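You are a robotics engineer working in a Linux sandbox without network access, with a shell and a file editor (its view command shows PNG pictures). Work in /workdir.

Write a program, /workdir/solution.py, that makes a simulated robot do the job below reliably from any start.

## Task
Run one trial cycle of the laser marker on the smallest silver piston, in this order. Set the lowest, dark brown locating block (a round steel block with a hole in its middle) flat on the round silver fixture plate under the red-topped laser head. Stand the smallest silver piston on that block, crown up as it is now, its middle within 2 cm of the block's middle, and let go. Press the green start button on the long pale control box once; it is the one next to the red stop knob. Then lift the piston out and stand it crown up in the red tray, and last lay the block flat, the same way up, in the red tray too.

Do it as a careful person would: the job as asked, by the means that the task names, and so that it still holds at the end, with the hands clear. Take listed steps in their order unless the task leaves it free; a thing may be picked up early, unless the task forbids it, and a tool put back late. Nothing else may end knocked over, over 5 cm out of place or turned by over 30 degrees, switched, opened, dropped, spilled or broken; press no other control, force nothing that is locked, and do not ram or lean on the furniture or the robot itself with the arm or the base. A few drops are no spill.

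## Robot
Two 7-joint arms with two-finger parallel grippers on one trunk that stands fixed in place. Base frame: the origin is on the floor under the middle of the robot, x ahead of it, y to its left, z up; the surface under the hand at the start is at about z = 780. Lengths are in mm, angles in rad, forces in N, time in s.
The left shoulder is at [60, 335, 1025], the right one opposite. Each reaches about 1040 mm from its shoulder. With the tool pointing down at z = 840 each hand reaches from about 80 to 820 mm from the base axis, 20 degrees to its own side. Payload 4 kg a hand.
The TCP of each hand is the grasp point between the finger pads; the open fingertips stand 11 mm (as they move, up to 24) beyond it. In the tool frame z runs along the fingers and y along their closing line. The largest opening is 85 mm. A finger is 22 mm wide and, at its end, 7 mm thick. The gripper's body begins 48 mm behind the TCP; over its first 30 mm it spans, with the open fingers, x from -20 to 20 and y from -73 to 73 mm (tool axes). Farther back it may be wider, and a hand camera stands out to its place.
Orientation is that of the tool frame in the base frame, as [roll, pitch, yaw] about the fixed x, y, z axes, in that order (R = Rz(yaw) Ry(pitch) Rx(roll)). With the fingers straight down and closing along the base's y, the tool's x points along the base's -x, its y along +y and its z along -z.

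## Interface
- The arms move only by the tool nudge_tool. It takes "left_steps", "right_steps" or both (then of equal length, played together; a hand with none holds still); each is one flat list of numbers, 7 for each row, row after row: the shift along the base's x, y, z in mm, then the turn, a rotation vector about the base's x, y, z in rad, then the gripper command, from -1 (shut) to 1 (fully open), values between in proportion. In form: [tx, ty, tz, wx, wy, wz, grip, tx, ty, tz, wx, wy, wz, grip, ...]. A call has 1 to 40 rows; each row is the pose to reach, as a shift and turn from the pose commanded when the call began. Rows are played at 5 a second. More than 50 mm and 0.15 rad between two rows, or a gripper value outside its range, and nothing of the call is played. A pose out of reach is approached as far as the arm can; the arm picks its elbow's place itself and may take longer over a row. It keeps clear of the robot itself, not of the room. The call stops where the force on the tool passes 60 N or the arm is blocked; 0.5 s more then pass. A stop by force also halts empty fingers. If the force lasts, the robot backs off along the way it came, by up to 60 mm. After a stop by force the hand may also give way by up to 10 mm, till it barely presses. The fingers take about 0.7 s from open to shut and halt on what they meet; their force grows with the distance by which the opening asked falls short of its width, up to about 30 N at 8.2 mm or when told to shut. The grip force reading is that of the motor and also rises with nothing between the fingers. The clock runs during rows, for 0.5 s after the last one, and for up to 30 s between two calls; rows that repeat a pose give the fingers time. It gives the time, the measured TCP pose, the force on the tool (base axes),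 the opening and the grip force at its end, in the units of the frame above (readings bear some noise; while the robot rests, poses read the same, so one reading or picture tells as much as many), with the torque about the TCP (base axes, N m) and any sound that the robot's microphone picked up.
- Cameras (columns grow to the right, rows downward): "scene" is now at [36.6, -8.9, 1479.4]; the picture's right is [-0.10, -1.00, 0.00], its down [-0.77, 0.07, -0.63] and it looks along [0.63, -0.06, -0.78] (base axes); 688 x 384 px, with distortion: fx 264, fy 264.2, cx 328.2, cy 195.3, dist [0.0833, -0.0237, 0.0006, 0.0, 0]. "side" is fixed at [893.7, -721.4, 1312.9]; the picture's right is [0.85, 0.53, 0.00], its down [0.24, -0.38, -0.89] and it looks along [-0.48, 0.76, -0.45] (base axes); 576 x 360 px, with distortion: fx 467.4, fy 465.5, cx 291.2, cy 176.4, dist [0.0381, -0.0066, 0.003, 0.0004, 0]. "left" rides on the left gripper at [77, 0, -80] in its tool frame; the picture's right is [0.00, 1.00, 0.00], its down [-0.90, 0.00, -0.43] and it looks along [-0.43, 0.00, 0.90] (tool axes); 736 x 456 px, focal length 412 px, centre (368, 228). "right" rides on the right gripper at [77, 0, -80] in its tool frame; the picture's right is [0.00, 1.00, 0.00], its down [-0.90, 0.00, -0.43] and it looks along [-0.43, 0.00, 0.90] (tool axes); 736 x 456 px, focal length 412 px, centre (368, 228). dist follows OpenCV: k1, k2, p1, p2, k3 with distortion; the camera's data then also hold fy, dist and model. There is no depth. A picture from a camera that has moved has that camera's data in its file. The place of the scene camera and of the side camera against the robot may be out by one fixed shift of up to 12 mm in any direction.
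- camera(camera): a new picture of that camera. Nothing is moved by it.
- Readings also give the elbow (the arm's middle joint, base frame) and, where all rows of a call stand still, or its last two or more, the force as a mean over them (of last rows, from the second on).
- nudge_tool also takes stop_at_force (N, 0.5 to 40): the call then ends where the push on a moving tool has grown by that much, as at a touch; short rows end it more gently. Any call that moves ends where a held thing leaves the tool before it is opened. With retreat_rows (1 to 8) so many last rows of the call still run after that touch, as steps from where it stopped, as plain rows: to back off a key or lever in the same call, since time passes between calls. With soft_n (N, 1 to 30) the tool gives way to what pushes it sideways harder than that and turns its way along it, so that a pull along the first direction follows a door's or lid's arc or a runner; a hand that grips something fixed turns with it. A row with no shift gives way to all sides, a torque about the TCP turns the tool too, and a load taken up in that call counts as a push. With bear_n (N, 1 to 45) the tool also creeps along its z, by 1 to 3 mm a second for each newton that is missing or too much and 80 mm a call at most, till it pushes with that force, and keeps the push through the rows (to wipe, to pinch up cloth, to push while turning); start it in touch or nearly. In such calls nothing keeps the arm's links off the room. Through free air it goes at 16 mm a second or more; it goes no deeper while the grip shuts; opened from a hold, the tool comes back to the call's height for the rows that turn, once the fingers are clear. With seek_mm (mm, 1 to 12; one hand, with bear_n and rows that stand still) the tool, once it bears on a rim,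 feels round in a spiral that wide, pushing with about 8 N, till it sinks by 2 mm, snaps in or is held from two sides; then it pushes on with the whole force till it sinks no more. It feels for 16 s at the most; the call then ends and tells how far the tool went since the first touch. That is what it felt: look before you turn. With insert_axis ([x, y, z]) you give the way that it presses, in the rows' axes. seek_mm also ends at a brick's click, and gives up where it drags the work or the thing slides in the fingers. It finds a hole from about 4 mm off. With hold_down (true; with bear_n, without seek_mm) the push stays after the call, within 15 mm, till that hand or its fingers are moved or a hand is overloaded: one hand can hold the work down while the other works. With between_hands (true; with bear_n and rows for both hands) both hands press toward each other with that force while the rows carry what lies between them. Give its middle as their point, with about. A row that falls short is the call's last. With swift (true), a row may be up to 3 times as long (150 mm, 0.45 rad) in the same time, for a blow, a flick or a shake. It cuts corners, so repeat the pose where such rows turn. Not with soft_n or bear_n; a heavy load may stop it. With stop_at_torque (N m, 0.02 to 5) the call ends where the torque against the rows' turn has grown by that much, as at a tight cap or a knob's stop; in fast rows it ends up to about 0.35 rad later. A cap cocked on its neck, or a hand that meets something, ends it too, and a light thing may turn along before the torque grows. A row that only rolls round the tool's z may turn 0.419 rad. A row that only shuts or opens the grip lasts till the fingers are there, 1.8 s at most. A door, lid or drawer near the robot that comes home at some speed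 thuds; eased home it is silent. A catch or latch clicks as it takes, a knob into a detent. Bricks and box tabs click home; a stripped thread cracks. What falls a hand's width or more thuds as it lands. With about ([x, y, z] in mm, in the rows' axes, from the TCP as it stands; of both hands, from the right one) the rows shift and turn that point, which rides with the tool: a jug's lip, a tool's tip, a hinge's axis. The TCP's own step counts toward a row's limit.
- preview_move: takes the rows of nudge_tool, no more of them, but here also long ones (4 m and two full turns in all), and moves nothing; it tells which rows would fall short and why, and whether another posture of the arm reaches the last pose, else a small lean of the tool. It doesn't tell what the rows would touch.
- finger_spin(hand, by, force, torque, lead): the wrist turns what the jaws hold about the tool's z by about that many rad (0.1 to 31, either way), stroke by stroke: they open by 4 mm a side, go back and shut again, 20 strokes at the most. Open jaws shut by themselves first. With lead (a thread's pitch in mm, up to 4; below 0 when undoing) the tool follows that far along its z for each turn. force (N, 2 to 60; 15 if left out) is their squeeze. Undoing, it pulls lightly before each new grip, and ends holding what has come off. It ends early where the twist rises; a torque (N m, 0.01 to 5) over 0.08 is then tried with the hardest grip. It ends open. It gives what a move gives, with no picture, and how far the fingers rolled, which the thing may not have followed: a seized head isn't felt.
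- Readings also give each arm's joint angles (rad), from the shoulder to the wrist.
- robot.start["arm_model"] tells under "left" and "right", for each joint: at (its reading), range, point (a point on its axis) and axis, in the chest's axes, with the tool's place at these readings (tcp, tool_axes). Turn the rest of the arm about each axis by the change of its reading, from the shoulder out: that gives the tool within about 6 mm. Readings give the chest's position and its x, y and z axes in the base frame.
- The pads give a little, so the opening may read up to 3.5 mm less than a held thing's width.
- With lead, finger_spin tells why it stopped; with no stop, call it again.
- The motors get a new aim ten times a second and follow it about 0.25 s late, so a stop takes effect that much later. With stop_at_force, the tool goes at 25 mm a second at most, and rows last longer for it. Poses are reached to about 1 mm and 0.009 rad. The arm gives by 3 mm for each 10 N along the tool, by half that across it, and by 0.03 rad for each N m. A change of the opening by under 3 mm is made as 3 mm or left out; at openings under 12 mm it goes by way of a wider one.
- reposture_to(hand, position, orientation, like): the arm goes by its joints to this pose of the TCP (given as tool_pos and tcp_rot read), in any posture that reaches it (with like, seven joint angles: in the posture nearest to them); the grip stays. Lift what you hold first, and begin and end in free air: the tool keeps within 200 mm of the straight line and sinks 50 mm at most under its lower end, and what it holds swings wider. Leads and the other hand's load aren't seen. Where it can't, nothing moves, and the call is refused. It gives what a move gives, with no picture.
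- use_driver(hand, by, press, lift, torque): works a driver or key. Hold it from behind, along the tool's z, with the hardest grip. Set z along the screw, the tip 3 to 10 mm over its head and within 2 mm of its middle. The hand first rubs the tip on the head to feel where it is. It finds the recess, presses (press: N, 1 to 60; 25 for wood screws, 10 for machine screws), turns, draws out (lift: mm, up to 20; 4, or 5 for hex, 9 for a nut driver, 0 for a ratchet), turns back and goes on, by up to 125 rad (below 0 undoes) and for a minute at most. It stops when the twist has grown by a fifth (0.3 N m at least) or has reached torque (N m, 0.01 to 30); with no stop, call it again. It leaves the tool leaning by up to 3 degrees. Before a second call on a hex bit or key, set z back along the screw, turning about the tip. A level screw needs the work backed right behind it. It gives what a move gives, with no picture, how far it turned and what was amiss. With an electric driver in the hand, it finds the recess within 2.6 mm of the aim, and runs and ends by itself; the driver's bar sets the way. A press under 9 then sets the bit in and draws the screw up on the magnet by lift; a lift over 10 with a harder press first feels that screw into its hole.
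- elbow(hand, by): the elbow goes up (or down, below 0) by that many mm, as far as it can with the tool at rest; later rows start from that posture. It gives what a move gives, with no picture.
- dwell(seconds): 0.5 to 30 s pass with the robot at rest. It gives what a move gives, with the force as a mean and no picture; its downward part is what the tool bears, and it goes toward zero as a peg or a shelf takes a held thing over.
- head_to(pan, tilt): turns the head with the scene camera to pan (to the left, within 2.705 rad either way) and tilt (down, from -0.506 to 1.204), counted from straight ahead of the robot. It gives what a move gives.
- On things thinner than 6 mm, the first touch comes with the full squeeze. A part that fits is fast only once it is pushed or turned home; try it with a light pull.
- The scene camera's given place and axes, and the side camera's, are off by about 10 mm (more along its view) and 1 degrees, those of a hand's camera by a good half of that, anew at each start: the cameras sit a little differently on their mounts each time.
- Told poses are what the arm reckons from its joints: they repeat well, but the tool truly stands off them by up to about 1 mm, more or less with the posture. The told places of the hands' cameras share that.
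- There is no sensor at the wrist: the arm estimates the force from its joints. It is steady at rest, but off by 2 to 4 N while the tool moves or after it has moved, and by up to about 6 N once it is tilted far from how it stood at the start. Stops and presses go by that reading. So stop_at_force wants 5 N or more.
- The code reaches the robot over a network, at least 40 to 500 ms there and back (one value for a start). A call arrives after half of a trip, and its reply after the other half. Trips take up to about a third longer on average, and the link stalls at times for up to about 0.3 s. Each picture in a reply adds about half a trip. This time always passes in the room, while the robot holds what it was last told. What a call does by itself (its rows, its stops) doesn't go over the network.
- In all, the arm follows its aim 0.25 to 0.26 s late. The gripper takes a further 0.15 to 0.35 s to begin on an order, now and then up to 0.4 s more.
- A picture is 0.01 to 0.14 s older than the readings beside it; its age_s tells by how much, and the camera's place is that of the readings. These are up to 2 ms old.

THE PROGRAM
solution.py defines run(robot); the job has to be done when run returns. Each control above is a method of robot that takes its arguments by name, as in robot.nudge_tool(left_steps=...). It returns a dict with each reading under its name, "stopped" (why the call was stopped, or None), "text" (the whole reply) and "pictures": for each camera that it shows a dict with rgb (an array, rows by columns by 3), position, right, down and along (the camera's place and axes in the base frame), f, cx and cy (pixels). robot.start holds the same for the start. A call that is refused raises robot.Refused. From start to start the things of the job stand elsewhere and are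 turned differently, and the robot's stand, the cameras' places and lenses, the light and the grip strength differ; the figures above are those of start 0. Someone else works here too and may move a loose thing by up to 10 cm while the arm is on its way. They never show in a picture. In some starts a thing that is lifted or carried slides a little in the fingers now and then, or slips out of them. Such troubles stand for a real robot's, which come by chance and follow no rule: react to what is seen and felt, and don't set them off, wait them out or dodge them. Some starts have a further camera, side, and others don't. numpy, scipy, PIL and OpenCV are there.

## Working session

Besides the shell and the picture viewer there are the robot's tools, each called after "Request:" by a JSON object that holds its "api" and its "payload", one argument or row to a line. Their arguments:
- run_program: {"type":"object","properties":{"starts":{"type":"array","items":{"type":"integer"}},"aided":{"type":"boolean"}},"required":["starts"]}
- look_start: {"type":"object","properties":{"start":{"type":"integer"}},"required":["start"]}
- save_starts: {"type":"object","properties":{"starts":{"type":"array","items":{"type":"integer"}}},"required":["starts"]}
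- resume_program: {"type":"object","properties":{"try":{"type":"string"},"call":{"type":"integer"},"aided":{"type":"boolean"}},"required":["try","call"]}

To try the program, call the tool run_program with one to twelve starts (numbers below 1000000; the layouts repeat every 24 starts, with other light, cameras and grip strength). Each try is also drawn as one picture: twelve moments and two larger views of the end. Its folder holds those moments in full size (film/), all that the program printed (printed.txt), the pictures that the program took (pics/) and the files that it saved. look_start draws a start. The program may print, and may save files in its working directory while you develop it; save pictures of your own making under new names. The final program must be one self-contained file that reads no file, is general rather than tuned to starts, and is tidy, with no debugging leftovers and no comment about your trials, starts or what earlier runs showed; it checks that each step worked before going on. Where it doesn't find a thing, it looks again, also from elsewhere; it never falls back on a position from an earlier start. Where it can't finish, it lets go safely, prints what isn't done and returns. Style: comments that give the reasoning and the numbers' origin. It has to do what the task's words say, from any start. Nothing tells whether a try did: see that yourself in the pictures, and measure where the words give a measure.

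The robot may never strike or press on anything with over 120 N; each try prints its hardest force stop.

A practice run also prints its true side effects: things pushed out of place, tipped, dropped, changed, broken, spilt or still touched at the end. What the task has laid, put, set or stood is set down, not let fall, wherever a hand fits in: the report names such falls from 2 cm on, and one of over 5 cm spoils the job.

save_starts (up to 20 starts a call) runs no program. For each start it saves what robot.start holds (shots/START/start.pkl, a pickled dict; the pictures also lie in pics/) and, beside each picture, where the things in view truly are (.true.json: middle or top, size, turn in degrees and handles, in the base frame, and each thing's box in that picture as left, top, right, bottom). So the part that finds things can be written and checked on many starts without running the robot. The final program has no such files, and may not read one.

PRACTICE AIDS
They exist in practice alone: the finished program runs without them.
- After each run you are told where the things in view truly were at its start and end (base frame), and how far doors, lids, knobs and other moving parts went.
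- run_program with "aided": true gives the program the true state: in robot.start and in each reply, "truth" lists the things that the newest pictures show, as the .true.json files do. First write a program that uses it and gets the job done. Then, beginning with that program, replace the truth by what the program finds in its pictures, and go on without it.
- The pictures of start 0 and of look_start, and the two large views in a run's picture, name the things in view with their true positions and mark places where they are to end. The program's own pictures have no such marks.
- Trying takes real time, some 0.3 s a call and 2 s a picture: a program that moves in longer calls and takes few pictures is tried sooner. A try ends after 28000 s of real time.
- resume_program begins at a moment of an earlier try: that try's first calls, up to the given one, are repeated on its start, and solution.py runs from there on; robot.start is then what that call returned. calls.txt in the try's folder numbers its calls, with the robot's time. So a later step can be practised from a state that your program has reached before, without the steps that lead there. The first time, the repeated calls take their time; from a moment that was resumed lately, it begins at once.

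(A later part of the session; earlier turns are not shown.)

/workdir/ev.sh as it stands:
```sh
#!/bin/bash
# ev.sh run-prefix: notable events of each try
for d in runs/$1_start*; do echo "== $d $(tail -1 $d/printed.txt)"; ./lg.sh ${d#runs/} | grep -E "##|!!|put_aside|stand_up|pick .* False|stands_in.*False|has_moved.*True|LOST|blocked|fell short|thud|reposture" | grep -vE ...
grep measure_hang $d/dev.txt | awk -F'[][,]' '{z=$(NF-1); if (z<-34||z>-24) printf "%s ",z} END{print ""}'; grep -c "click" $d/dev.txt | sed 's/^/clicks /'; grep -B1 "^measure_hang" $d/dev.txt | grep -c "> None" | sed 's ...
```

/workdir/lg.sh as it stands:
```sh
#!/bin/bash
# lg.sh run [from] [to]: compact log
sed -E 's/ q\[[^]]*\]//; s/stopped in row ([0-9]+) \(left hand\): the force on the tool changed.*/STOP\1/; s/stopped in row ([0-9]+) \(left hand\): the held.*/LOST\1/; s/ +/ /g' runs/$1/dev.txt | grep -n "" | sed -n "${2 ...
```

Request:
{"api": "run_program", "payload": {
  "starts": [107,113,114,115,116,117,118,119]
}}

```text
start 107: the program ran to its end; ended at 460 s after 315 calls; force stops 0; side effects: none; picture: runs/015_start107/film.png
truly, at the start (base frame, mm): low dark locating block middle [258.0, 169.0, 797.0], turned -7.0 degrees; marking fixture top [741.0, 306.0, 781.0], turned -90.0 degrees; small silver piston middle [370.0, 51.0, 804.0], turned 56.0 degrees; green start button middle [538.0, -275.0, 826.0], slid to -0.0 (shut 0.0, open 2.0); reject tray top [325.0, -208.0, 784.0], turned -53.0 degrees; red stop knob middle [538.0, -341.0, 852.0], slid to 0.0 (shut 0.0, open 7.0); red reject tray middle [325.0, -208.0, 802.0], turned -53.0 degrees; extractor switch middle [535.0, -408.0, 834.0], turned to 40.0 degrees (shut -40.0, open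 40.0); dark piston middle [657.0, -37.0, 822.0], turned 28.0 degrees; grade dial middle [535.0, -472.0, 834.0], turned to -45.0 degrees (shut -45.0, open 45.0); dark piston middle [684.0, 84.0, 822.0], turned -75.0 degrees; computer mouse middle [685.0, -300.0, 802.0], turned -78.0 degrees
truly, at the end (base frame, mm): low dark locating block middle [295.0, -169.0, 801.0], turned 63.0 degrees; marking fixture top [741.0, 306.0, 781.0], turned -90.0 degrees; small silver piston middle [349.0, -241.0, 808.0], turned -30.0 degrees; green start button middle [538.0, -275.0, 826.0], slid to -0.0 (shut 0.0, open 2.0); reject tray top [325.0, -208.0, 784.0], turned -53.0 degrees; dark piston middle [657.0, -37.0, 822.0], turned 28.0 degrees; dark piston middle [684.0, 84.0, 822.0], turned -75.0 degrees; dark piston middle [781.0, -10.0, 822.0], turned 10.0 degrees; red reject tray middle [325.0, -208.0, 802.0], turned -53.0 degrees; red stop knob middle [538.0, -341.0, 852.0], slid to 0.0 (shut 0.0, open 7.0); silver piston middle [783.0, -190.0, 821.0], turned -30.0 degrees; route card middle [866.0, -6.0, 784.0], its own corners [[822.0, 43.0, 784.0], [840.0, -67.0, 784.0], [911.0, -56.0, 784.0], [893.0, 55.0, 784.0]], 100% lying open
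truly, parts that move: green start button slides from 0 (shut) to 2 (open) mm: -0 at the start, -0 to 2.5 on the way, -0 at the end; red stop knob slides from 0 (shut) to 7 (open) mm: 0 at the start, 0 to 0 on the way, 0 at the end; extractor switch turns from -40 (shut) to 40 (open) degrees: 40 at the start, 40 to 40 on the way, 40 at the end; grade dial turns from -45 (shut) to 45 (open) degrees: -45 at the start, -45 to -45 on the way, -45 at the end; laser head slides from 0 (shut) to 60 (open) mm: -0 at the start, -0 to -0 on the way, -0 at the end; blue reset button slides from 0 (shut) to 2 (open) mm: -0 at the start, -0 to -0 on the way, -0 at the end; bench scale tare button slides from 0 (shut) to 2 (open) mm: -0 at the start, -0 to -0 on the way, -0 at the end; power button slides from 0 (shut) to 2 (open) mm: -0 at the start, -0 to -0 on the way, -0 at the end
The trial cycle is done.

start 113: the program ran to its end; ended at 365 s after 265 calls; force stops 0; side effects: none; picture: runs/015_start113/film.png
truly, at the start (base frame, mm): low dark locating block middle [486.0, 239.0, 797.0], turned -125.0 degrees; marking fixture top [741.0, 256.0, 781.0], turned -90.0 degrees; small silver piston middle [333.0, 161.0, 804.0], turned 50.0 degrees; green start button middle [538.0, -325.0, 826.0], slid to -0.0 (shut 0.0, open 2.0); reject tray top [310.0, -87.0, 784.0], turned 25.0 degrees; red stop knob middle [538.0, -391.0, 852.0], slid to 0.0 (shut 0.0, open 7.0); red reject tray middle [310.0, -87.0, 802.0], turned 25.0 degrees; dark piston middle [684.0, 34.0, 822.0], turned -75.0 degrees; dark piston middle [657.0, -87.0, 822.0], turned 28.0 degrees; extractor switch middle [535.0, -458.0, 834.0], turned to 40.0 degrees (shut -40.0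, open 40.0)
truly, at the end (base frame, mm): low dark locating block middle [358.0, -64.0, 801.0], turned 123.0 degrees; marking fixture top [741.0, 256.0, 781.0], turned -90.0 degrees; small silver piston middle [278.0, -103.0, 808.0], turned 77.0 degrees; green start button middle [538.0, -325.0, 826.0], slid to -0.0 (shut 0.0, open 2.0); reject tray top [310.0, -87.0, 784.0], turned 25.0 degrees; dark piston middle [684.0, 34.0, 822.0], turned -75.0 degrees; dark piston middle [657.0, -87.0, 822.0], turned 28.0 degrees; red reject tray middle [310.0, -87.0, 802.0], turned 25.0 degrees; dark piston middle [781.0, -60.0, 822.0], turned 10.0 degrees; blue reset button middle [538.0, -581.0, 826.0], slid to -0.0 (shut 0.0, open 2.0); grade dial middle [535.0, -522.0, 834.0], turned to -45.0 degrees (shut -45.0, open 45.0)
truly, parts that move: green start button slides from 0 (shut) to 2 (open) mm: -0 at the start, -0 to 2.5 on the way, -0 at the end; red stop knob slides from 0 (shut) to 7 (open) mm: 0 at the start, 0 to 0 on the way, 0 at the end; extractor switch turns from -40 (shut) to 40 (open) degrees: 40 at the start, 40 to 40 on the way, 40 at the end; blue reset button slides from 0 (shut) to 2 (open) mm: -0 at the start, -0 to -0 on the way, -0 at the end; grade dial turns from -45 (shut) to 45 (open) degrees: -45 at the start, -45 to -45 on the way, -45 at the end; laser head slides from 0 (shut) to 60 (open) mm: -0 at the start, -0 to -0 on the way, -0 at the end; power button slides from 0 (shut) to 2 (open) mm: -0 at the start, -0 to -0 on the way, -0 at the end; bench scale tare button slides from 0 (shut) to 2 (open) mm: -0 at the start, -0 to -0 on the way, -0 at the end
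The trial cycle is done.

start 114: the program ran to its end; ended at 483 s after 292 calls; force stops 0; side effects: none; picture: runs/015_start114/film.png
truly, at the start (base frame, mm): low dark locating block middle [339.0, 329.0, 797.0], turned 126.0 degrees; marking fixture top [741.0, 356.0, 781.0], turned -90.0 degrees; small silver piston middle [290.0, 165.0, 804.0], turned -149.0 degrees; green start button middle [538.0, -225.0, 826.0], slid to -0.0 (shut 0.0, open 2.0); reject tray top [326.0, -195.0, 784.0], turned 50.0 degrees; dark piston middle [684.0, 134.0, 822.0], turned -75.0 degrees; red reject tray middle [326.0, -195.0, 802.0], turned 50.0 degrees; dark piston middle [657.0, 13.0, 822.0], turned 28.0 degrees; red stop knob middle [538.0, -291.0, 852.0], slid to 0.0 (shut 0.0, open 7.0)
truly, at the end (base frame, mm): low dark locating block middle [359.0, -157.0, 801.0], turned 73.0 degrees; marking fixture top [741.0, 356.0, 781.0], turned -90.0 degrees; small silver piston middle [299.0, -225.0, 808.0], turned -96.0 degrees; green start button middle [538.0, -225.0, 826.0], slid to -0.0 (shut 0.0, open 2.0); reject tray top [326.0, -195.0, 784.0], turned 50.0 degrees; dark piston middle [657.0, 13.0, 822.0], turned 28.0 degrees; dark piston middle [684.0, 134.0, 822.0], turned -75.0 degrees; dark piston middle [781.0, 40.0, 822.0], turned 10.0 degrees; red reject tray middle [326.0, -195.0, 802.0], turned 50.0 degrees; red stop knob middle [538.0, -291.0, 852.0], slid to 0.0 (shut 0.0, open 7.0); silver piston middle [783.0, -140.0, 821.0], turned -30.0 degrees; computer mouse middle [685.0, -250.0, 802.0], turned -78.0 degrees; blue mouse mat middle [725.0, -207.0, 781.0], turned -78.0 degrees; big silver piston middle [857.0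, -69.0, 828.0], turned -123.0 degrees; route card middle [867.0, 44.0, 784.0], its own corners [[822.0, 93.0, 784.0], [840.0, -17.0, 784.0], [911.0, -6.0, 784.0], [893.0, 105.0, 784.0]], 100% lying open; extractor switch middle [535.0, -358.0, 834.0], turned to 40.0 degrees (shut -40.0, open 40.0)
truly, parts that move: green start button slides from 0 (shut) to 2 (open) mm: -0 at the start, -0 to 2.5 on the way, -0 at the end; red stop knob slides from 0 (shut) to 7 (open) mm: 0 at the start, 0 to 0 on the way, 0 at the end; laser head slides from 0 (shut) to 60 (open) mm: -0 at the start, -0 to -0 on the way, -0 at the end; extractor switch turns from -40 (shut) to 40 (open) degrees: 40 at the start, 40 to 40 on the way, 40 at the end; grade dial turns from -45 (shut) to 45 (open) degrees: -45 at the start, -45 to -45 on the way, -45 at the end; blue reset button slides from 0 (shut) to 2 (open) mm: -0 at the start, -0 to -0 on the way, -0 at the end; bench scale tare button slides from 0 (shut) to 2 (open) mm: -0 at the start, -0 to -0 on the way, -0 at the end; power button slides from 0 (shut) to 2 (open) mm: -0 at the start, -0 to -0 on the way, -0 at the end
The trial cycle is done.

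start 115: the program ran to its end; ended at 338 s after 268 calls; force stops 0; side effects: none; picture: runs/015_start115/film.png
truly, at the start (base frame, mm): low dark locating block middle [288.0, 159.0, 797.0], turned 136.0 degrees; marking fixture top [741.0, 306.0, 781.0], turned -90.0 degrees; small silver piston middle [474.0, 279.0, 804.0], turned 99.0 degrees; green start button middle [538.0, -275.0, 826.0], slid to -0.0 (shut 0.0, open 2.0); reject tray top [293.0, -111.0, 784.0], turned -75.0 degrees; red stop knob middle [538.0, -341.0, 852.0], slid to 0.0 (shut 0.0, open 7.0); red reject tray middle [293.0, -111.0, 802.0], turned -75.0 degrees; dark piston middle [657.0, -37.0, 822.0], turned 28.0 degrees; extractor switch middle [535.0, -408.0, 834.0], turned to 40.0 degrees (shut -40.0, open 40.0); computer mouse middle [685.0, -300.0, 802.0], turned -78.0 degrees; dark piston middle [684.0, 84.0, 822.0], turned -75.0 degrees; grade dial middle [535.0, -472.0, 834.0], turned to -45.0 degrees (shut -45.0, open 45.0); blue mouse mat middle [725.0, -257.0, 781.0], turned -78.0 degrees
truly, at the end (base frame, mm): low dark locating block middle [280.0, -63.0, 801.0], turned 165.0 degrees; marking fixture top [741.0, 306.0, 781.0], turned -90.0 degrees; small silver piston middle [304.0, -149.0, 808.0], turned -8.0 degrees; green start button middle [538.0, -275.0, 826.0], slid to -0.0 (shut 0.0, open 2.0); reject tray top [293.0, -111.0, 784.0], turned -75.0 degrees; dark piston middle [657.0, -37.0, 822.0], turned 28.0 degrees; dark piston middle [684.0, 84.0, 822.0], turned -75.0 degrees; red reject tray middle [293.0, -111.0, 802.0], turned -75.0 degrees; dark piston middle [781.0, -10.0, 822.0], turned 10.0 degrees; red stop knob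 middle [538.0, -341.0, 852.0], slid to 0.0 (shut 0.0, open 7.0); silver piston middle [783.0, -190.0, 821.0], turned -30.0 degrees; route card middle [866.0, -6.0, 784.0], its own corners [[822.0, 43.0, 784.0], [840.0, -67.0, 784.0], [911.0, -56.0, 784.0], [893.0, 55.0, 784.0]], 100% lying open
truly, parts that move: green start button slides from 0 (shut) to 2 (open) mm: -0 at the start, -0 to 2.5 on the way, -0 at the end; red stop knob slides from 0 (shut) to 7 (open) mm: 0 at the start, 0 to 0 on the way, 0 at the end; extractor switch turns from -40 (shut) to 40 (open) degrees: 40 at the start, 40 to 40 on the way, 40 at the end; grade dial turns from -45 (shut) to 45 (open) degrees: -45 at the start, -45 to -45 on the way, -45 at the end; laser head slides from 0 (shut) to 60 (open) mm: -0 at the start, -0 to -0 on the way, -0 at the end; blue reset button slides from 0 (shut) to 2 (open) mm: -0 at the start, -0 to -0 on the way, -0 at the end; bench scale tare button slides from 0 (shut) to 2 (open) mm: -0 at the start, -0 to -0 on the way, -0 at the end; power button slides from 0 (shut) to 2 (open) mm: -0 at the start, -0 to -0 on the way, -0 at the end
The trial cycle is done.

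start 116: the program ran to its end; ended at 334 s after 261 calls; force stops 0; side effects: none; picture: runs/015_start116/film.png
truly, at the start (base frame, mm): low dark locating block middle [434.0, 172.0, 797.0], turned -36.0 degrees; marking fixture top [741.0, 356.0, 781.0], turned -90.0 degrees; small silver piston middle [324.0, 211.0, 804.0], turned 150.0 degrees; green start button middle [538.0, -225.0, 826.0], slid to -0.0 (shut 0.0, open 2.0); reject tray top [296.0, -120.0, 784.0], turned 83.0 degrees; red stop knob middle [538.0, -291.0, 852.0], slid to 0.0 (shut 0.0, open 7.0); red reject tray middle [296.0, -120.0, 802.0], turned 83.0 degrees; extractor switch middle [535.0, -358.0, 834.0], turned to 40.0 degrees (shut -40.0, open 40.0); dark piston middle [657.0, 13.0, 822.0], turned 28.0 degrees; dark piston middle [684.0, 134.0, 822.0], turned -75.0 degrees; computer mouse middle [685.0, -250.0, 802.0], turned -78.0 degrees; grade dial middle [535.0, -422.0, 834.0], turned to -45.0 degrees (shut -45.0, open 45.0); blue mouse mat middle [725.0, -207.0, 781.0], turned -78.0 degrees
truly, at the end (base frame, mm): low dark locating block middle [302.0, -76.0, 801.0], turned -71.0 degrees; marking fixture top [741.0, 356.0, 781.0], turned -90.0 degrees; small silver piston middle [290.0, -176.0, 808.0], turned -146.0 degrees; green start button middle [538.0, -225.0, 826.0], slid to -0.0 (shut 0.0, open 2.0); reject tray top [296.0, -120.0, 784.0], turned 83.0 degrees; dark piston middle [657.0, 13.0, 822.0], turned 28.0 degrees; dark piston middle [684.0, 134.0, 822.0], turned -75.0 degrees; red reject tray middle [296.0, -120.0, 802.0], turned 83.0 degrees; dark piston middle [781.0, 40.0, 822.0], turned 10.0 degrees; red stop knob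 middle [538.0, -291.0, 852.0], slid to 0.0 (shut 0.0, open 7.0); silver piston middle [783.0, -140.0, 821.0], turned -30.0 degrees; computer mouse middle [685.0, -250.0, 802.0], turned -78.0 degrees; blue mouse mat middle [725.0, -207.0, 781.0], turned -78.0 degrees; big silver piston middle [857.0, -69.0, 828.0], turned -123.0 degrees; route card middle [867.0, 44.0, 784.0], its own corners [[822.0, 93.0, 784.0], [840.0, -17.0, 784.0], [911.0, -6.0, 784.0], [893.0, 105.0, 784.0]], 100% lying open; extractor switch middle [535.0, -358.0, 834.0], turned to 40.0 degrees (shut -40.0, open 40.0)
truly, parts that move: green start button slides from 0 (shut) to 2 (open) mm: -0 at the start, -0 to 2.5 on the way, -0 at the end; red stop knob slides from 0 (shut) to 7 (open) mm: 0 at the start, 0 to 0 on the way, 0 at the end; extractor switch turns from -40 (shut) to 40 (open) degrees: 40 at the start, 40 to 40 on the way, 40 at the end; grade dial turns from -45 (shut) to 45 (open) degrees: -45 at the start, -45 to -45 on the way, -45 at the end; laser head slides from 0 (shut) to 60 (open) mm: -0 at the start, -0 to -0 on the way, -0 at the end; blue reset button slides from 0 (shut) to 2 (open) mm: -0 at the start, -0 to -0 on the way, -0 at the end; bench scale tare button slides from 0 (shut) to 2 (open) mm: -0 at the start, -0 to -0 on the way, -0 at the end; power button slides from 0 (shut) to 2 (open) mm: -0 at the start, -0 to -0 on the way, -0 at the end
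The trial cycle is done.

start 117: the program ran to its end; ended at 385 s after 290 calls; force stops 0; side effects: none; picture: runs/015_start117/film.png
truly, at the start (base frame, mm): low dark locating block middle [272.0, 340.0, 797.0], turned -38.0 degrees; marking fixture top [741.0, 356.0, 781.0], turned -90.0 degrees; small silver piston middle [285.0, 173.0, 804.0], turned 180.0 degrees; green start button middle [538.0, -225.0, 826.0], slid to -0.0 (shut 0.0, open 2.0); reject tray top [296.0, -213.0, 784.0], turned 70.0 degrees; red stop knob middle [538.0, -291.0, 852.0], slid to 0.0 (shut 0.0, open 7.0); red reject tray middle [296.0, -213.0, 802.0], turned 70.0 degrees; dark piston middle [657.0, 13.0, 822.0], turned 28.0 degrees; extractor switch middle [535.0, -358.0, 834.0], turned to 40.0 degrees (shut -40.0, open 40.0); computer mouse middle [685.0, -250.0, 802.0], turned -78.0 degrees; grade dial middle [535.0, -422.0, 834.0], turned to -45.0 degrees (shut -45.0, open 45.0); blue mouse mat middle [725.0, -207.0, 781.0], turned -78.0 degrees; dark piston middle [684.0, 134.0, 822.0], turned -75.0 degrees; silver piston middle [783.0, -140.0, 821.0], turned -30.0 degrees; dark piston middle [781.0, 40.0, 822.0], turned 10.0 degrees
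truly, at the end (base frame, mm): low dark locating block middle [314.0, -167.0, 801.0], turned -56.0 degrees; marking fixture top [741.0, 356.0, 781.0], turned -90.0 degrees; small silver piston middle [282.0, -251.0, 808.0], turned -105.0 degrees; green start button middle [538.0, -225.0, 826.0], slid to -0.0 (shut 0.0, open 2.0); reject tray top [296.0, -213.0, 784.0], turned 70.0 degrees; dark piston middle [657.0, 13.0, 822.0], turned 28.0 degrees; dark piston middle [684.0, 134.0, 822.0], turned -75.0 degrees; dark piston middle [781.0, 40.0, 822.0], turned 10.0 degrees; red stop knob middle [538.0, -291.0, 852.0], slid to 0.0 (shut 0.0, open 7.0); red reject tray middle [296.0, -213.0, 802.0], turned 70.0 degrees; silver piston middle [783.0, -140.0, 821.0], turned -30.0 degrees; computer mouse middle [685.0, -250.0, 802.0], turned -78.0 degrees; blue mouse mat middle [725.0, -207.0, 781.0], turned -78.0 degrees; big silver piston middle [857.0, -69.0, 828.0], turned -123.0 degrees; route card middle [867.0, 44.0, 784.0], its own corners [[822.0, 93.0, 784.0], [840.0, -17.0, 784.0], [911.0, -6.0, 784.0], [893.0, 105.0, 784.0]], 100% lying open; extractor switch middle [535.0, -358.0, 834.0], turned to 40.0 degrees (shut -40.0, open 40.0)
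truly, parts that move: green start button slides from 0 (shut) to 2 (open) mm: -0 at the start, -0 to 2.5 on the way, -0 at the end; red stop knob slides from 0 (shut) to 7 (open) mm: 0 at the start, 0 to 0 on the way, 0 at the end; extractor switch turns from -40 (shut) to 40 (open) degrees: 40 at the start, 40 to 40 on the way, 40 at the end; grade dial turns from -45 (shut) to 45 (open) degrees: -45 at the start, -45 to -45 on the way, -45 at the end; laser head slides from 0 (shut) to 60 (open) mm: -0 at the start, -0 to -0 on the way, -0 at the end; blue reset button slides from 0 (shut) to 2 (open) mm: -0 at the start, -0 to -0 on the way, -0 at the end; power button slides from 0 (shut) to 2 (open) mm: -0 at the start, -0 to -0 on the way, -0 at the end; bench scale tare button slides from 0 (shut) to 2 (open) mm: -0 at the start, -0 to -0 on the way, -0 at the end
The trial cycle is done.

start 118: the program ran to its end; ended at 329 s after 251 calls; force stops 0; side effects: none; picture: runs/015_start118/film.png
truly, at the start (base frame, mm): low dark locating block middle [430.0, 247.0, 797.0], turned -85.0 degrees; marking fixture top [741.0, 256.0, 781.0], turned -90.0 degrees; small silver piston middle [239.0, 154.0, 804.0], turned -12.0 degrees; green start button middle [538.0, -325.0, 826.0], slid to -0.0 (shut 0.0, open 2.0); reject tray top [305.0, -164.0, 784.0], turned 26.0 degrees; dark piston middle [684.0, 34.0, 822.0], turned -75.0 degrees; red stop knob middle [538.0, -391.0, 852.0], slid to 0.0 (shut 0.0, open 7.0); red reject tray middle [305.0, -164.0, 802.0], turned 26.0 degrees; dark piston middle [657.0, -87.0, 822.0], turned 28.0 degrees; extractor switch middle [535.0, -458.0, 834.0], turned to 40.0 degrees (shut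 -40.0, open 40.0)
truly, at the end (base frame, mm): low dark locating block middle [356.0, -141.0, 801.0], turned -180.0 degrees; marking fixture top [741.0, 256.0, 781.0], turned -90.0 degrees; small silver piston middle [274.0, -181.0, 808.0], turned 42.0 degrees; green start button middle [538.0, -325.0, 826.0], slid to -0.0 (shut 0.0, open 2.0); reject tray top [305.0, -164.0, 784.0], turned 26.0 degrees; dark piston middle [684.0, 34.0, 822.0], turned -75.0 degrees; dark piston middle [657.0, -87.0, 822.0], turned 28.0 degrees; red reject tray middle [305.0, -164.0, 802.0], turned 26.0 degrees; dark piston middle [781.0, -60.0, 822.0], turned 10.0 degrees; blue reset button middle [538.0, -581.0, 826.0], slid to -0.0 (shut 0.0, open 2.0); grade dial middle [535.0, -522.0, 834.0], turned to -45.0 degrees (shut -45.0, open 45.0)
truly, parts that move: green start button slides from 0 (shut) to 2 (open) mm: -0 at the start, -0 to 2.5 on the way, -0 at the end; red stop knob slides from 0 (shut) to 7 (open) mm: 0 at the start, 0 to 0 on the way, 0 at the end; extractor switch turns from -40 (shut) to 40 (open) degrees: 40 at the start, 40 to 40 on the way, 40 at the end; blue reset button slides from 0 (shut) to 2 (open) mm: -0 at the start, -0 to -0 on the way, -0 at the end; grade dial turns from -45 (shut) to 45 (open) degrees: -45 at the start, -45 to -45 on the way, -45 at the end; laser head slides from 0 (shut) to 60 (open) mm: -0 at the start, -0 to -0 on the way, -0 at the end; power button slides from 0 (shut) to 2 (open) mm: -0 at the start, -0 to -0 on the way, -0 at the end; bench scale tare button slides from 0 (shut) to 2 (open) mm: -0 at the start, -0 to -0 on the way, -0 at the end
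The trial cycle is done.

start 119: the program ran to its end; ended at 335 s after 259 calls; force stops 0; side effects: none; picture: runs/015_start119/film.png
truly, at the start (base frame, mm): low dark locating block middle [268.0, 293.0, 797.0], turned 71.0 degrees; marking fixture top [741.0, 306.0, 781.0], turned -90.0 degrees; small silver piston middle [494.0, 250.0, 804.0], turned -146.0 degrees; green start button middle [538.0, -275.0, 826.0], slid to -0.0 (shut 0.0, open 2.0); reject tray top [330.0, -81.0, 784.0], turned 119.0 degrees; red reject tray middle [330.0, -81.0, 802.0], turned 119.0 degrees; red stop knob middle [538.0, -341.0, 852.0], slid to 0.0 (shut 0.0, open 7.0)
truly, at the end (base frame, mm): low dark locating block middle [306.0, -39.0, 801.0], turned 95.0 degrees; marking fixture top [741.0, 306.0, 781.0], turned -90.0 degrees; small silver piston middle [351.0, -116.0, 808.0], turned 114.0 degrees; green start button middle [538.0, -275.0, 826.0], slid to -0.0 (shut 0.0, open 2.0); reject tray top [330.0, -81.0, 784.0], turned 119.0 degrees; dark piston middle [657.0, -37.0, 822.0], turned 28.0 degrees; dark piston middle [684.0, 84.0, 822.0], turned -75.0 degrees; red reject tray middle [330.0, -81.0, 802.0], turned 119.0 degrees; dark piston middle [781.0, -10.0, 822.0], turned 10.0 degrees; red stop knob middle [538.0, -341.0, 852.0], slid to 0.0 (shut 0.0, open 7.0); silver piston middle [783.0, -190.0, 821.0], turned -30.0 degrees; route card middle [866.0, -6.0, 784.0], its own corners [[822.0, 43.0, 784.0], [840.0, -67.0, 784.0], [911.0, -56.0, 784.0], [893.0, 55.0, 784.0]], 100% lying open
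truly, parts that move: green start button slides from 0 (shut) to 2 (open) mm: -0 at the start, -0 to 2.4 on the way, -0 at the end; red stop knob slides from 0 (shut) to 7 (open) mm: 0 at the start, 0 to 0 on the way, 0 at the end; laser head slides from 0 (shut) to 60 (open) mm: -0 at the start, -0 to -0 on the way, -0 at the end; extractor switch turns from -40 (shut) to 40 (open) degrees: 40 at the start, 40 to 40 on the way, 40 at the end; grade dial turns from -45 (shut) to 45 (open) degrees: -45 at the start, -45 to -45 on the way, -45 at the end; blue reset button slides from 0 (shut) to 2 (open) mm: -0 at the start, -0 to -0 on the way, -0 at the end; bench scale tare button slides from 0 (shut) to 2 (open) mm: -0 at the start, -0 to -0 on the way, -0 at the end; power button slides from 0 (shut) to 2 (open) mm: -0 at the start, -0 to -0 on the way, -0 at the end
The trial cycle is done.
```

```bash
cd /workdir && ls && ./ev.sh 015 | tail -80
```

```text
aided.py
data.py
ev.sh
feat.pkl
feat.py
feat2.py
feat3.py
feat4.py
gal.py
geo.py
lg.sh
main.py
main_v1.py
main_v2.py
main_v3.py
mont.py
mounts.pkl
mounts.py
per.py
pics
rp.py
runs
shim.py
shim2.py
shim3.py
shim_move.py
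shots
solution.py
start0
t1.py
t10.py
t11.py
t2.py
t3.py
t4.py
t5.py
t6.py
t7.py
t8.py
t9.py
tab.py
tly.py
ttray.py
ttray2.py
vis.py
== runs/015_start107 The trial cycle is done.
142:!! play Slipped 
143:!! transfer ['block', 'fixture'] Slipped 
373:!! play Slipped 
374:!! transfer ['piston', 'tray'] Slipped 
409:!! play Slipped 
410:!! transfer ['piston', 'tray'] Slipped 
 -34.7  -34.5  -34.4  -34.2  -34.5  -34.5  -34.6 
clicks 1
unseen 0
== runs/015_start113 The trial cycle is done.
180:!! transfer ['piston', 'fixture'] Hindered 
182:put_aside [] -> None 
 -61.8 
clicks 1
unseen 0
== runs/015_start114 The trial cycle is done.
109:!! transfer ['block', 'fixture'] Hindered 
111:put_aside [] -> None 
229:!! transfer ['piston', 'fixture'] Hindered 
231:put_aside [] -> None 
 -49.6  -56.8 
clicks 1
unseen 0
== runs/015_start115 The trial cycle is done.

clicks 1
unseen 0
== runs/015_start116 The trial cycle is done.

clicks 1
unseen 0
== runs/015_start117 The trial cycle is done.
459:!! play Slipped 
460:!! transfer ['block', 'tray'] Slipped 

clicks 1
unseen 0
== runs/015_start118 The trial cycle is done.

clicks 1
unseen 0
== runs/015_start119 The trial cycle is done.

clicks 1
unseen 0
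```

```bash
cd /workdir && sed -n 1,420p main.py
```

```text
"""One trial cycle of the laser marker: block on the plate, piston on the block,
start button, piston into the tray, block into the tray.

The left arm does everything and finds everything with its own camera. The laser
head leaves no room for an upright hand, so the hand always leans by TILT, camera
on top. That also puts the camera almost straight above the grasp point, and a
hand pose is just a position and a heading (the way the fingers point, seen from
above). Lengths are in mm, angles in rad, forces in N, all in the base frame.
"""
from contextlib import suppress
from dataclasses import dataclass

import cv2
import numpy as np
from scipy.optimize import least_squares
from scipy.signal import fftconvolve
from scipy.spatial.transform import Rotation


@dataclass(frozen=True)
class Disc:
    """A thing whose top is a circle, with its catalogue-like measures."""
    name: str
    radius: float
    inner: float          # radius of the hole, bowl or boss in its middle
    usual_top: float      # height at which to look for its top first
    least_score: float    # how clearly it must show (see spot)
    height: float = 0.0
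    grip: float = 0.0     # height of the grasp point over its foot
    carried: float = 0.0  # height of its foot over the open bench when carried


BENCH = 780.0
# Both are gripped high, so that the finger links stay above the tray's rim, and carried
# low, in case they fall. To roll onto its edge the block's middle has to be 40 up, which
# from 22 it is not. From 30 the piston lands while its crown is still between the pads.
BLOCK = Disc('block', 36.0, 7.0, BENCH + 34, 0.40, height=34.0, grip=28.0, carried=22.0)
PISTON = Disc('piston', 28.1, 15.8, BENCH + 48, 0.42, height=48.0, grip=31.0, carried=30.0)
SKIRT = Disc('piston, upside down', 28.1, 0.0, BENCH + 50, 0.55)
PLATE = Disc('fixture plate', 37.3, 11.7, BENCH + 7, 0.20)    # grey on white: faint
BUTTON = Disc('start button', 15.0, 0.0, BENCH + 50, 0.40)

TRAY_HALF = np.array([113.7, 68.4])    # outside of the rim
TRAY_CORNER = 13.5
TRAY_WALL = 9.0                        # from the outside of the rim to the floor's edge
TRAY_FLOOR = BENCH + 4
TRAY_RIM = BENCH + 45

TILT = 0.63
SHOULDER = np.array([60.0, 335.0, 1025.0])
WRIST = 309.5                          # from the grasp point back to the wrist's middle
FULL_OPENING = 85.0

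# The lens hangs 269 over the plate and the leaning hand rises 185 over its grasp
# point. The head's housing reaches 65 toward the robot and the hand 45 ahead.
HEADROOM = BENCH + 92
HEAD_FRONT = 130.0
WRIST_FRONT = 172.0                    # the wrist trails the grasp point by 182; 10 to spare
HOVER = BENCH + 160                    # the camera then sees about 350 by 230 of the bench
REST = np.array([480.0, 60.0, 990.0])  # over the bench's bare front, far from the laser head

# Poses (x, y, z, heading) whose pictures overlap and cover the bench within reach.
LOOKOUTS = [(520, 310, 990, 0.0), (585, 310, 990, 0.0), (400, 470, 1010, -1.5),
            (410, 270, 1010, -1.6), (410, 60, 1020, -1.5), (420, -130, 1030, -1.3),
            (380, -260, 1010, -1.3)]
# Other angles on the same bench, for what glare or the fingers have hidden.
SPARE_LOOKOUTS = [(590, 180, 980, 0.0), (590, 440, 980, 0.0), (480, 20, 1000, -0.6),
                  (480, -220, 1000, -0.8), (260, -330, 990, -1.5), (270, -40, 990, -1.7),
                  (280, 190, 970, -2.2), (300, 420, 970, -1.9), (460, 560, 990, -0.6)]


class Unfinished(Exception):
    """The job cannot go on."""


class Slipped(Exception):
    """What was held has left the fingers."""


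class Hindered(Exception):
    """A step cannot go on as things are; what is held is put aside and the step begun anew."""


def direction(heading):
    return np.array([np.cos(heading), np.sin(heading)])


def at(xy, z):
    return np.array([xy[0], xy[1], z], float)


def apart(a, b):
    """Distance seen from above."""
    return float(np.hypot(a[0] - b[0], a[1] - b[1]))


# ---------------------------------------------------------------- seeing

class View:
    """A hand camera picture; mount is the camera's shift and turn from its told place."""

    def __init__(self, picture, mount):
        self.picture = picture
        axes = np.array([picture['right'], picture['down'], picture['along']], float)
        self.place = np.array(picture['position'], float) + mount[:3] @ axes
        self.axes = Rotation.from_rotvec(mount[3:]).as_matrix().T @ axes
        self.focal, self.centre = picture['f'], np.array([picture['cx'], picture['cy']])
        self.rgb = picture['rgb']
        self.size = np.array(self.rgb.shape[1::-1])

    def pixels(self, xy, z):
        points = np.concatenate([xy, np.full((*xy.shape[:-1], 1), z)], axis=-1)
        local = (points - self.place) @ self.axes.T
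        return local[..., :2] / np.maximum(local[..., 2:], 1e-3) * self.focal + self.centre

    def on_level(self, uv, z):
        """Where the rays through these pixels meet the level z."""
        rays = (uv - self.centre) / self.focal @ self.axes[:2] + self.axes[2]
        return self.place[:2] + rays[..., :2] * (z - self.place[2]) / rays[..., 2:]

    def sample(self, xy, z, blur=0.7):
        """Colours at a 2-D array of places on the level z, and which of them are in view."""
        uv = self.pixels(xy, z).astype(np.float32)
        image = cv2.GaussianBlur(self.rgb.astype(np.float32), (0, 0), blur)
        colour = cv2.remap(image, uv, None, cv2.INTER_LINEAR, borderMode=cv2.BORDER_REPLICATE)
        return colour, ((uv > 1) & (uv < self.size - 2)).all(axis=-1)

    def plan(self, z, cell):
        """The picture redrawn as a map of the level z, where circles are true circles."""
        corners = self.on_level(np.array([(0, 0), (1, 0), (0, 1), (1, 1)]) * self.size, z)
        spans = zip(corners.min(axis=0), corners.max(axis=0))
        grid = np.dstack(np.meshgrid(*(np.arange(low, high, cell) for low, high in spans)))
        pixels_per_cell = cell * self.focal / (self.place[2] - z)
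        return (grid, *self.sample(grid, z, max(0.7, pixels_per_cell / 2)))

    def band(self, centre, z, inner, outer):
        """The colours between two circles."""
        radii = np.linspace(inner, outer, 6)
        colour, seen = self.sample(centre + radii[None, :, None] * SPOKES[:, None, :], z)
        return colour[seen] + 1 if seen.any() else np.ones((1, 3))


SPOKES = direction(np.linspace(0, 2 * np.pi, 96, endpoint=False)).T


def round_shapes(view, disc, z):
    """Places where the edges run like the disc's two concentric circles.

    Only an edge's direction counts (doubled, as a complex number), not its sign or
    strength: the piston's crown is a mirror and shows anything from black to white.
    """
    cell = disc.radius / 22
    grid, colour, seen = view.plan(z, cell)
    root = np.sqrt(colour)
    slope = cv2.Sobel(root, -1, 1, 0) + 1j * cv2.Sobel(root, -1, 0, 1)
    edge = seen * (slope ** 2).sum(axis=2) / ((np.abs(slope) ** 2).sum(axis=2) + 4.0)  # 4: grain
    offset = np.arange(-32, 33)[None, :] + 1j * np.arange(-32, 33)[:, None]

    def ringness(radius):
        ring = np.exp(-((np.abs(offset) - radius / cell) / 0.8) ** 2)
        ring /= ring.sum()
        match = fftconvolve(edge, ring * np.exp(-2j * np.angle(offset)), 'same').real
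        # A third of a circle may lie outside the picture without loss.
        return np.maximum(match, 0) / np.maximum(fftconvolve(seen, ring, 'same'), 0.65)

    scales = np.linspace(0.84, 1.16, 9)    # covers a wrong level and the mount's error
    scores = [np.sqrt(ringness(s * disc.radius) * ringness(s * (disc.inner or disc.radius)))
              for s in scales]
    score, best = np.max(scores, axis=0).astype(np.float32), np.argmax(scores, axis=0)
    peaks = np.argwhere((score >= cv2.dilate(score, np.ones((15, 15)))) & (score > 0.4))
    return [(grid[p], scales[best[p]] * disc.radius, score[p]) for p in map(tuple, peaks)]


def fit_circle(view, centre, radius, z):
    """Fit to the sharpest edge along each spoke; also tells the share of spokes that agree."""
    for window in (2.5, 1.2):
        radii = radius + np.arange(-window, window + 0.01, 0.2)
        colour, seen = view.sample(centre + radii[None, :, None] * SPOKES[:, None, :], z)
        edge = np.linalg.norm(np.gradient(np.sqrt(colour), axis=1), axis=2).argmax(axis=1)
        seen = seen.all(axis=1)
        used = seen & (edge > 0) & (edge < len(radii) - 1)
        if used.sum() < 24:
            return centre, radius, 0.0
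        terms = np.c_[SPOKES, np.ones(len(SPOKES))][used]
        offsets, change = radii[edge][used] - radius, np.zeros(3)
        for scale in (3, 2, 1, 1, 0.5, 0.5, 0.4, 0.4):    # stray spokes lose their say
            weight = 1 / (1 + ((offsets - terms @ change) / scale) ** 2)
            change = np.linalg.lstsq(terms * weight[:, None], offsets * weight, rcond=None)[0]
        centre, radius = centre + change[:2], radius + change[2]
    return centre, radius, (np.abs(offsets - terms @ change) < 0.6).sum() / max(seen.sum(), 60)


def is_red(colour):
    return colour[..., 0] > 1.55 * colour[..., 1:].max(axis=-1) + 8    # brown stays under 1.35


def is_grey(colour):
    return colour.max(axis=-1) < 1.3 * colour.min(axis=-1)             # leaves room for a cast


def colours_fit(view, disc, centre, radius, z):
    face = view.band(centre, z, radius * disc.inner / disc.radius + 3, radius - 3)
    surround = view.band(centre, z, radius + 5, radius + 14)
    around = np.median(surround, axis=0)
    red, green, blue = middle = np.median(face, axis=0)
    if disc is BLOCK:
        return 1.06 * green < red < 1.5 * green and red > 1.05 * blue
    if disc in (PISTON, SKIRT):
        # The bowl of a large piston is as big as this crown, but lies in a pale ring.
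        in_pale_ring = (is_grey(surround) & (surround.mean(axis=1) > middle.mean())).mean() > 0.7
        return is_grey(face).mean() > 0.7 and np.percentile(face, 85) > 90 and not in_pale_ring
    if disc is PLATE:
        return is_grey(middle) and is_grey(around) and around.mean() >= middle.mean() > 80
    beside_stop_knob = is_red(view.band(centre, z, 50, 95)).mean() > 0.02
    return green > 1.25 * max(red, blue) and is_grey(around) and beside_stop_knob


def spot(view, disc, z, near=None):
    """The middle of the disc's top, looked for about the level z, or None.

    The true level follows from how large the circle appears. With near, only a
    circle within 15 of that place counts, and it may be a fainter one.
    """
    found, least = None, disc.least_score * (1.0 if near is None else 0.6)
    for centre, radius, score in round_shapes(view, disc, z):
        centre, radius, share = fit_circle(view, centre, radius, z)
        nearer = 1.0 if disc is PLATE else disc.radius / radius    # its edge is too soft for that
        top = view.place + (at(centre, z) - view.place) * nearer
        if (score * share > least and (near is None or apart(top, near) < 15)
                and colours_fit(view, disc, centre, radius, z)):
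            found, least = top, score * share
    return found


def spot_standing(view, disc):
    """Like spot, at any level where the disc can stand."""
    top = spot(view, disc, disc.usual_top)
    if top is None and disc is PISTON:
        top = spot(view, disc, PLATE.usual_top + BLOCK.height + disc.height)
    return top if top is not None and top[2] > disc.usual_top - 30 else None    # not on the floor


def spot_fallen_piston(view):
    """A grasp point on a piston lying on its side and the heading of its crown, or None.

    It is known by its ring grooves: three thin dark lines, 4.9 apart, on grey. The
    middle one is 12.4 from the crown and 35.6 from the foot.
    """
    level, cell = BENCH + 2 * PISTON.radius - 4, 0.61    # the grooves are then 8 cells apart
    grid, colour, seen = view.plan(level, cell)
    light = np.where(seen & is_grey(colour), colour.mean(axis=2), 0).astype(np.float32)
    side = int(np.hypot(*light.shape))
    best = (0.0, None, None)
    for heading in np.arange(0, np.pi, np.pi / 48):
        to_plan = np.c_[direction(heading), direction(heading + np.pi / 2)]
        to_plan = np.c_[to_plan, np.array(light.shape[::-1]) / 2 - to_plan.sum(axis=1) * side / 2]
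        turned = cv2.warpAffine(light, to_plan, (side, side), flags=cv2.INTER_LINEAR | cv2.WARP_INVERSE_MAP)
        lands = np.minimum(np.roll(turned, 4, axis=1), np.roll(turned, -4, axis=1))
        dark = np.clip((lands - turned) / (0.2 * lands + 10), -1, 1) * (lands > 60)
        line = cv2.blur(dark, (1, int(50 / cell)))
        score = np.minimum.reduce([np.roll(line, shift, axis=1) for shift in (-8, 0, 8)])
        # Seen at a slant of over 24 degrees, the grooves of a standing piston look the same.
        off_plumb = (grid[0, 0] + cell * to_plan[:, 2] - view.place[:2]) @ direction(heading)
        score[:, np.abs(off_plumb + cell * np.arange(side)) > 0.45 * (view.place[2] - level)] = 0
        if score.max() > best[0]:
            row, column = np.unravel_index(score.argmax(), score.shape)
            best = (score.max(), grid[0, 0] + cell * (to_plan @ (column, row, 1)), heading)
    score, groove, heading = best
    if score < 0.28 or is_grey(view.band(groove, level, 2, 11)).mean() < 0.8:
        return None

    def step_at(along):
        places = (groove + np.array([along - 3, along + 3])[:, None, None] * direction(heading)
                  + np.linspace(-16, 16, 17)[None, :, None] * direction(heading + np.pi / 2))
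        return np.abs(np.diff(np.sqrt(view.sample(places, level)[0]), axis=0)).mean()

    if step_at(12.4) + step_at(-35.6) < step_at(-12.4) + step_at(35.6):    # where the metal ends
        heading += np.pi
    # On the solid ring belt, and 2 above the axis to keep the fingertips off the bench.
    return at(groove - 5 * direction(heading), BENCH + PISTON.radius + 2), heading


def spot_upturned_piston(view):
    """A grasp point on a piston that stands on its crown and any easy heading, or None."""
    top = spot(view, SKIRT, SKIRT.usual_top)
    # Larger pistons would seem to be much nearer; a crown shows at least a trace of its bowl.
    if (top is None or abs(top[2] - SKIRT.usual_top) > 15
            or spot(view, PISTON, top[2], near=top) is not None):
        return None
    return at(top, SKIRT.usual_top - 18), bearing(top)


def fit_mount(sightings, top):
    """The mount's error that makes all sightings of the resting block agree, and the misfit."""
    def misfit(unknown):
        errors = []
        for picture, outline in sightings:
            xy = View(picture, unknown[:6]).on_level(outline, BLOCK.usual_top)
            centre = xy.mean(axis=0)
            errors += [*(centre - unknown[6:]),
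                       np.linalg.norm(xy - centre, axis=1).mean() - BLOCK.radius]
        # The last terms hold what the sightings leave open near zero.
        return np.r_[errors, unknown[:3] / 25, unknown[3:6] / 0.04]

    fit = least_squares(misfit, np.r_[np.zeros(6), top[:2]], x_scale=[1] * 3 + [0.003] * 3 + [1] * 2)
    return fit.x[:6], np.abs(fit.fun[:-6]).max()


def in_tray_axes(xy, tray):
    """A tray is (x, y, heading of its long side)."""
    return (xy - tray[:2]) @ np.c_[direction(tray[2]), direction(tray[2] + np.pi / 2)]


def tray_gap(xy, tray):
    """Distance to the outside of the rim, negative within."""
    over = np.abs(in_tray_axes(xy, tray)) - (TRAY_HALF - TRAY_CORNER)
    return (np.linalg.norm(np.maximum(over, 0), axis=-1)
            + np.minimum(over.max(axis=-1), 0) - TRAY_CORNER)


def hidden(view, uv, load=None):
    """Which pixels the fingers (lower corners of the picture) or their load may cover."""
    covered = (uv[..., 1] > 270) & (np.abs(uv[..., 0] - view.centre[0]) > 100)
    if load is not None:
        disc, top = load
        covered |= np.linalg.norm(view.on_level(uv, top[2]) - top[:2], axis=-1) < disc.radius + 5
    return covered


def red_map(view, cell, load=None):
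    """A map at the rim's level: its places, which are red, and which surely are not."""
    grid, colour, seen = view.plan(TRAY_RIM, cell)
    seen &= ~hidden(view, view.pixels(grid, TRAY_RIM), load)
    return grid, seen & is_red(colour), seen & ~is_red(colour)


def spot_tray(view):
    """The tray's pose (or None), and whether enough of its outline showed to be sure of it."""
    cell = 4.0
    grid, red, other = red_map(view, cell)
    if red.sum() * cell ** 2 < 5000:    # a sixth of the tray, thrice the stop knob
        return None, False
    local = np.dstack(np.meshgrid(*[np.arange(-33, 34) * cell] * 2))
    fits = []
    for heading in np.arange(0, np.pi, np.pi / 36):
        shape = tray_gap(local, np.array([0, 0, heading])) < 0
        score = fftconvolve(1.0 * red - other, shape, 'same')
        fits.append((score.max(), *grid.reshape(-1, 2)[score.argmax()], heading))
    tray = np.array(max(fits)[1:])

    mask = is_red(cv2.GaussianBlur(view.rgb, (0, 0), 1)).astype(np.uint8)
    contours = cv2.findContours(mask, cv2.RETR_EXTERNAL, cv2.CHAIN_APPROX_NONE)[0]
    uv = max(contours, key=cv2.contourArea)[::3, 0]
    uv = uv[((uv > 2) & (uv < view.size - 3)).all(axis=1) & ~hidden(view, uv)]
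    if len(uv) < 30:
        return tray, False
    # From the side the outline takes in the outer wall, which draws in by 6 at its foot.
    levels = [(view.on_level(uv, TRAY_RIM - 45 * down), 6 * down) for down in (0, 0.5, 1)]

    def misfit(pose):
        return np.min([tray_gap(xy, pose) + inset for xy, inset in levels], axis=0)

    for scale in (6, 1.5):
        tray = least_squares(misfit, tray, loss='cauchy', f_scale=scale, x_scale=(1, 1, 0.01)).x
    on_outline = np.abs(misfit(tray)) < 3
    local = in_tray_axes(levels[0][0][on_outline], tray)
    # Two sides alone could be either corner; three fix the pose.
    sides = [((sign * local[:, k] > TRAY_HALF[k] - 4)
              & (np.abs(local[:, 1 - k]) < TRAY_HALF[1 - k] - TRAY_CORNER)).sum() > 10
             for k in (0, 1) for sign in (-1, 1)]
    return tray, on_outline.mean() > 0.6 and sum(sides) >= 3


def tray_has_moved(view, tray, load, control_box):
    """Whether its rim is missing where it should show, or red shows where it should not."""
    grid, red, other = red_map(view, 2.0, load)
    gap = tray_gap(grid, tray)
    rim = (gap > -9) & (gap < -3)
    on_bench = view.on_level(view.pixels(grid, TRAY_RIM), BENCH)    # the wall's foot shows too
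    outside = ((gap > 8) & (gap < 110) & (tray_gap(on_bench, tray) > 8)
               & (control_box(on_bench) > 0))                       # the stop knob is red
    return (other & rim).sum() > 40 + (red & rim).sum() / 3 or (red & outside).sum() > 100


# ---------------------------------------------------------------- moving

def hand_axes(heading, tilt=TILT):
    """The tool's x, y and z as columns."""
    x = at(np.cos(tilt) * direction(heading), np.sin(tilt))
    z = at(np.sin(tilt) * direction(heading), -np.cos(tilt))
    return np.c_[x, np.cross(z, x), z]


def bearing(place):
    return np.arctan2(place[1] - SHOULDER[1], place[0] - SHOULDER[0])


def unwrapped(heading, place):
    """The same heading, counted the way the wrist has to roll to it from straight out."""
    return bearing(place) + (heading - bearing(place) + np.pi) % (2 * np.pi) - np.pi


def hand_balls(opening):
    """The hand as balls (x, y, z, radius) in the tool frame."""
    half = opening / 2
    out = np.sqrt(57.5 ** 2 - (half - 5.7) ** 2) - 44.2    # the pads swing out as they close
    balls = [(77, 0, -85, 22), (0, 0, -135, 46), (0, 0, -190, 46)]    # camera, wrist
    for side in (-1, 1):
        balls += [(x, side * (half + 4), z + out, 5) for x in (-7, 7) for z in (7, -8, -22)]
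        for x in (-14, 0, 14):                             # links and body
            balls += [(x, side * (half + 11), out - 34, 6), (x, side * (half + 25), out - 40, 6),
                      (x, side * (half / 2 + 46), -60, 6), (x, side * 66, -85, 6)]
        balls += [(-57, side * 12, z, 5) for z in (-83, -110)]    # box under the wrist
    return np.array(balls)


def clearance(place, axes, opening, obstacles):
    """The hand's least gap to obstacles, each a (distance seen from above, top level)."""
    balls, least = hand_balls(opening), np.inf
    points = balls[:, :3] @ axes.T + place
```

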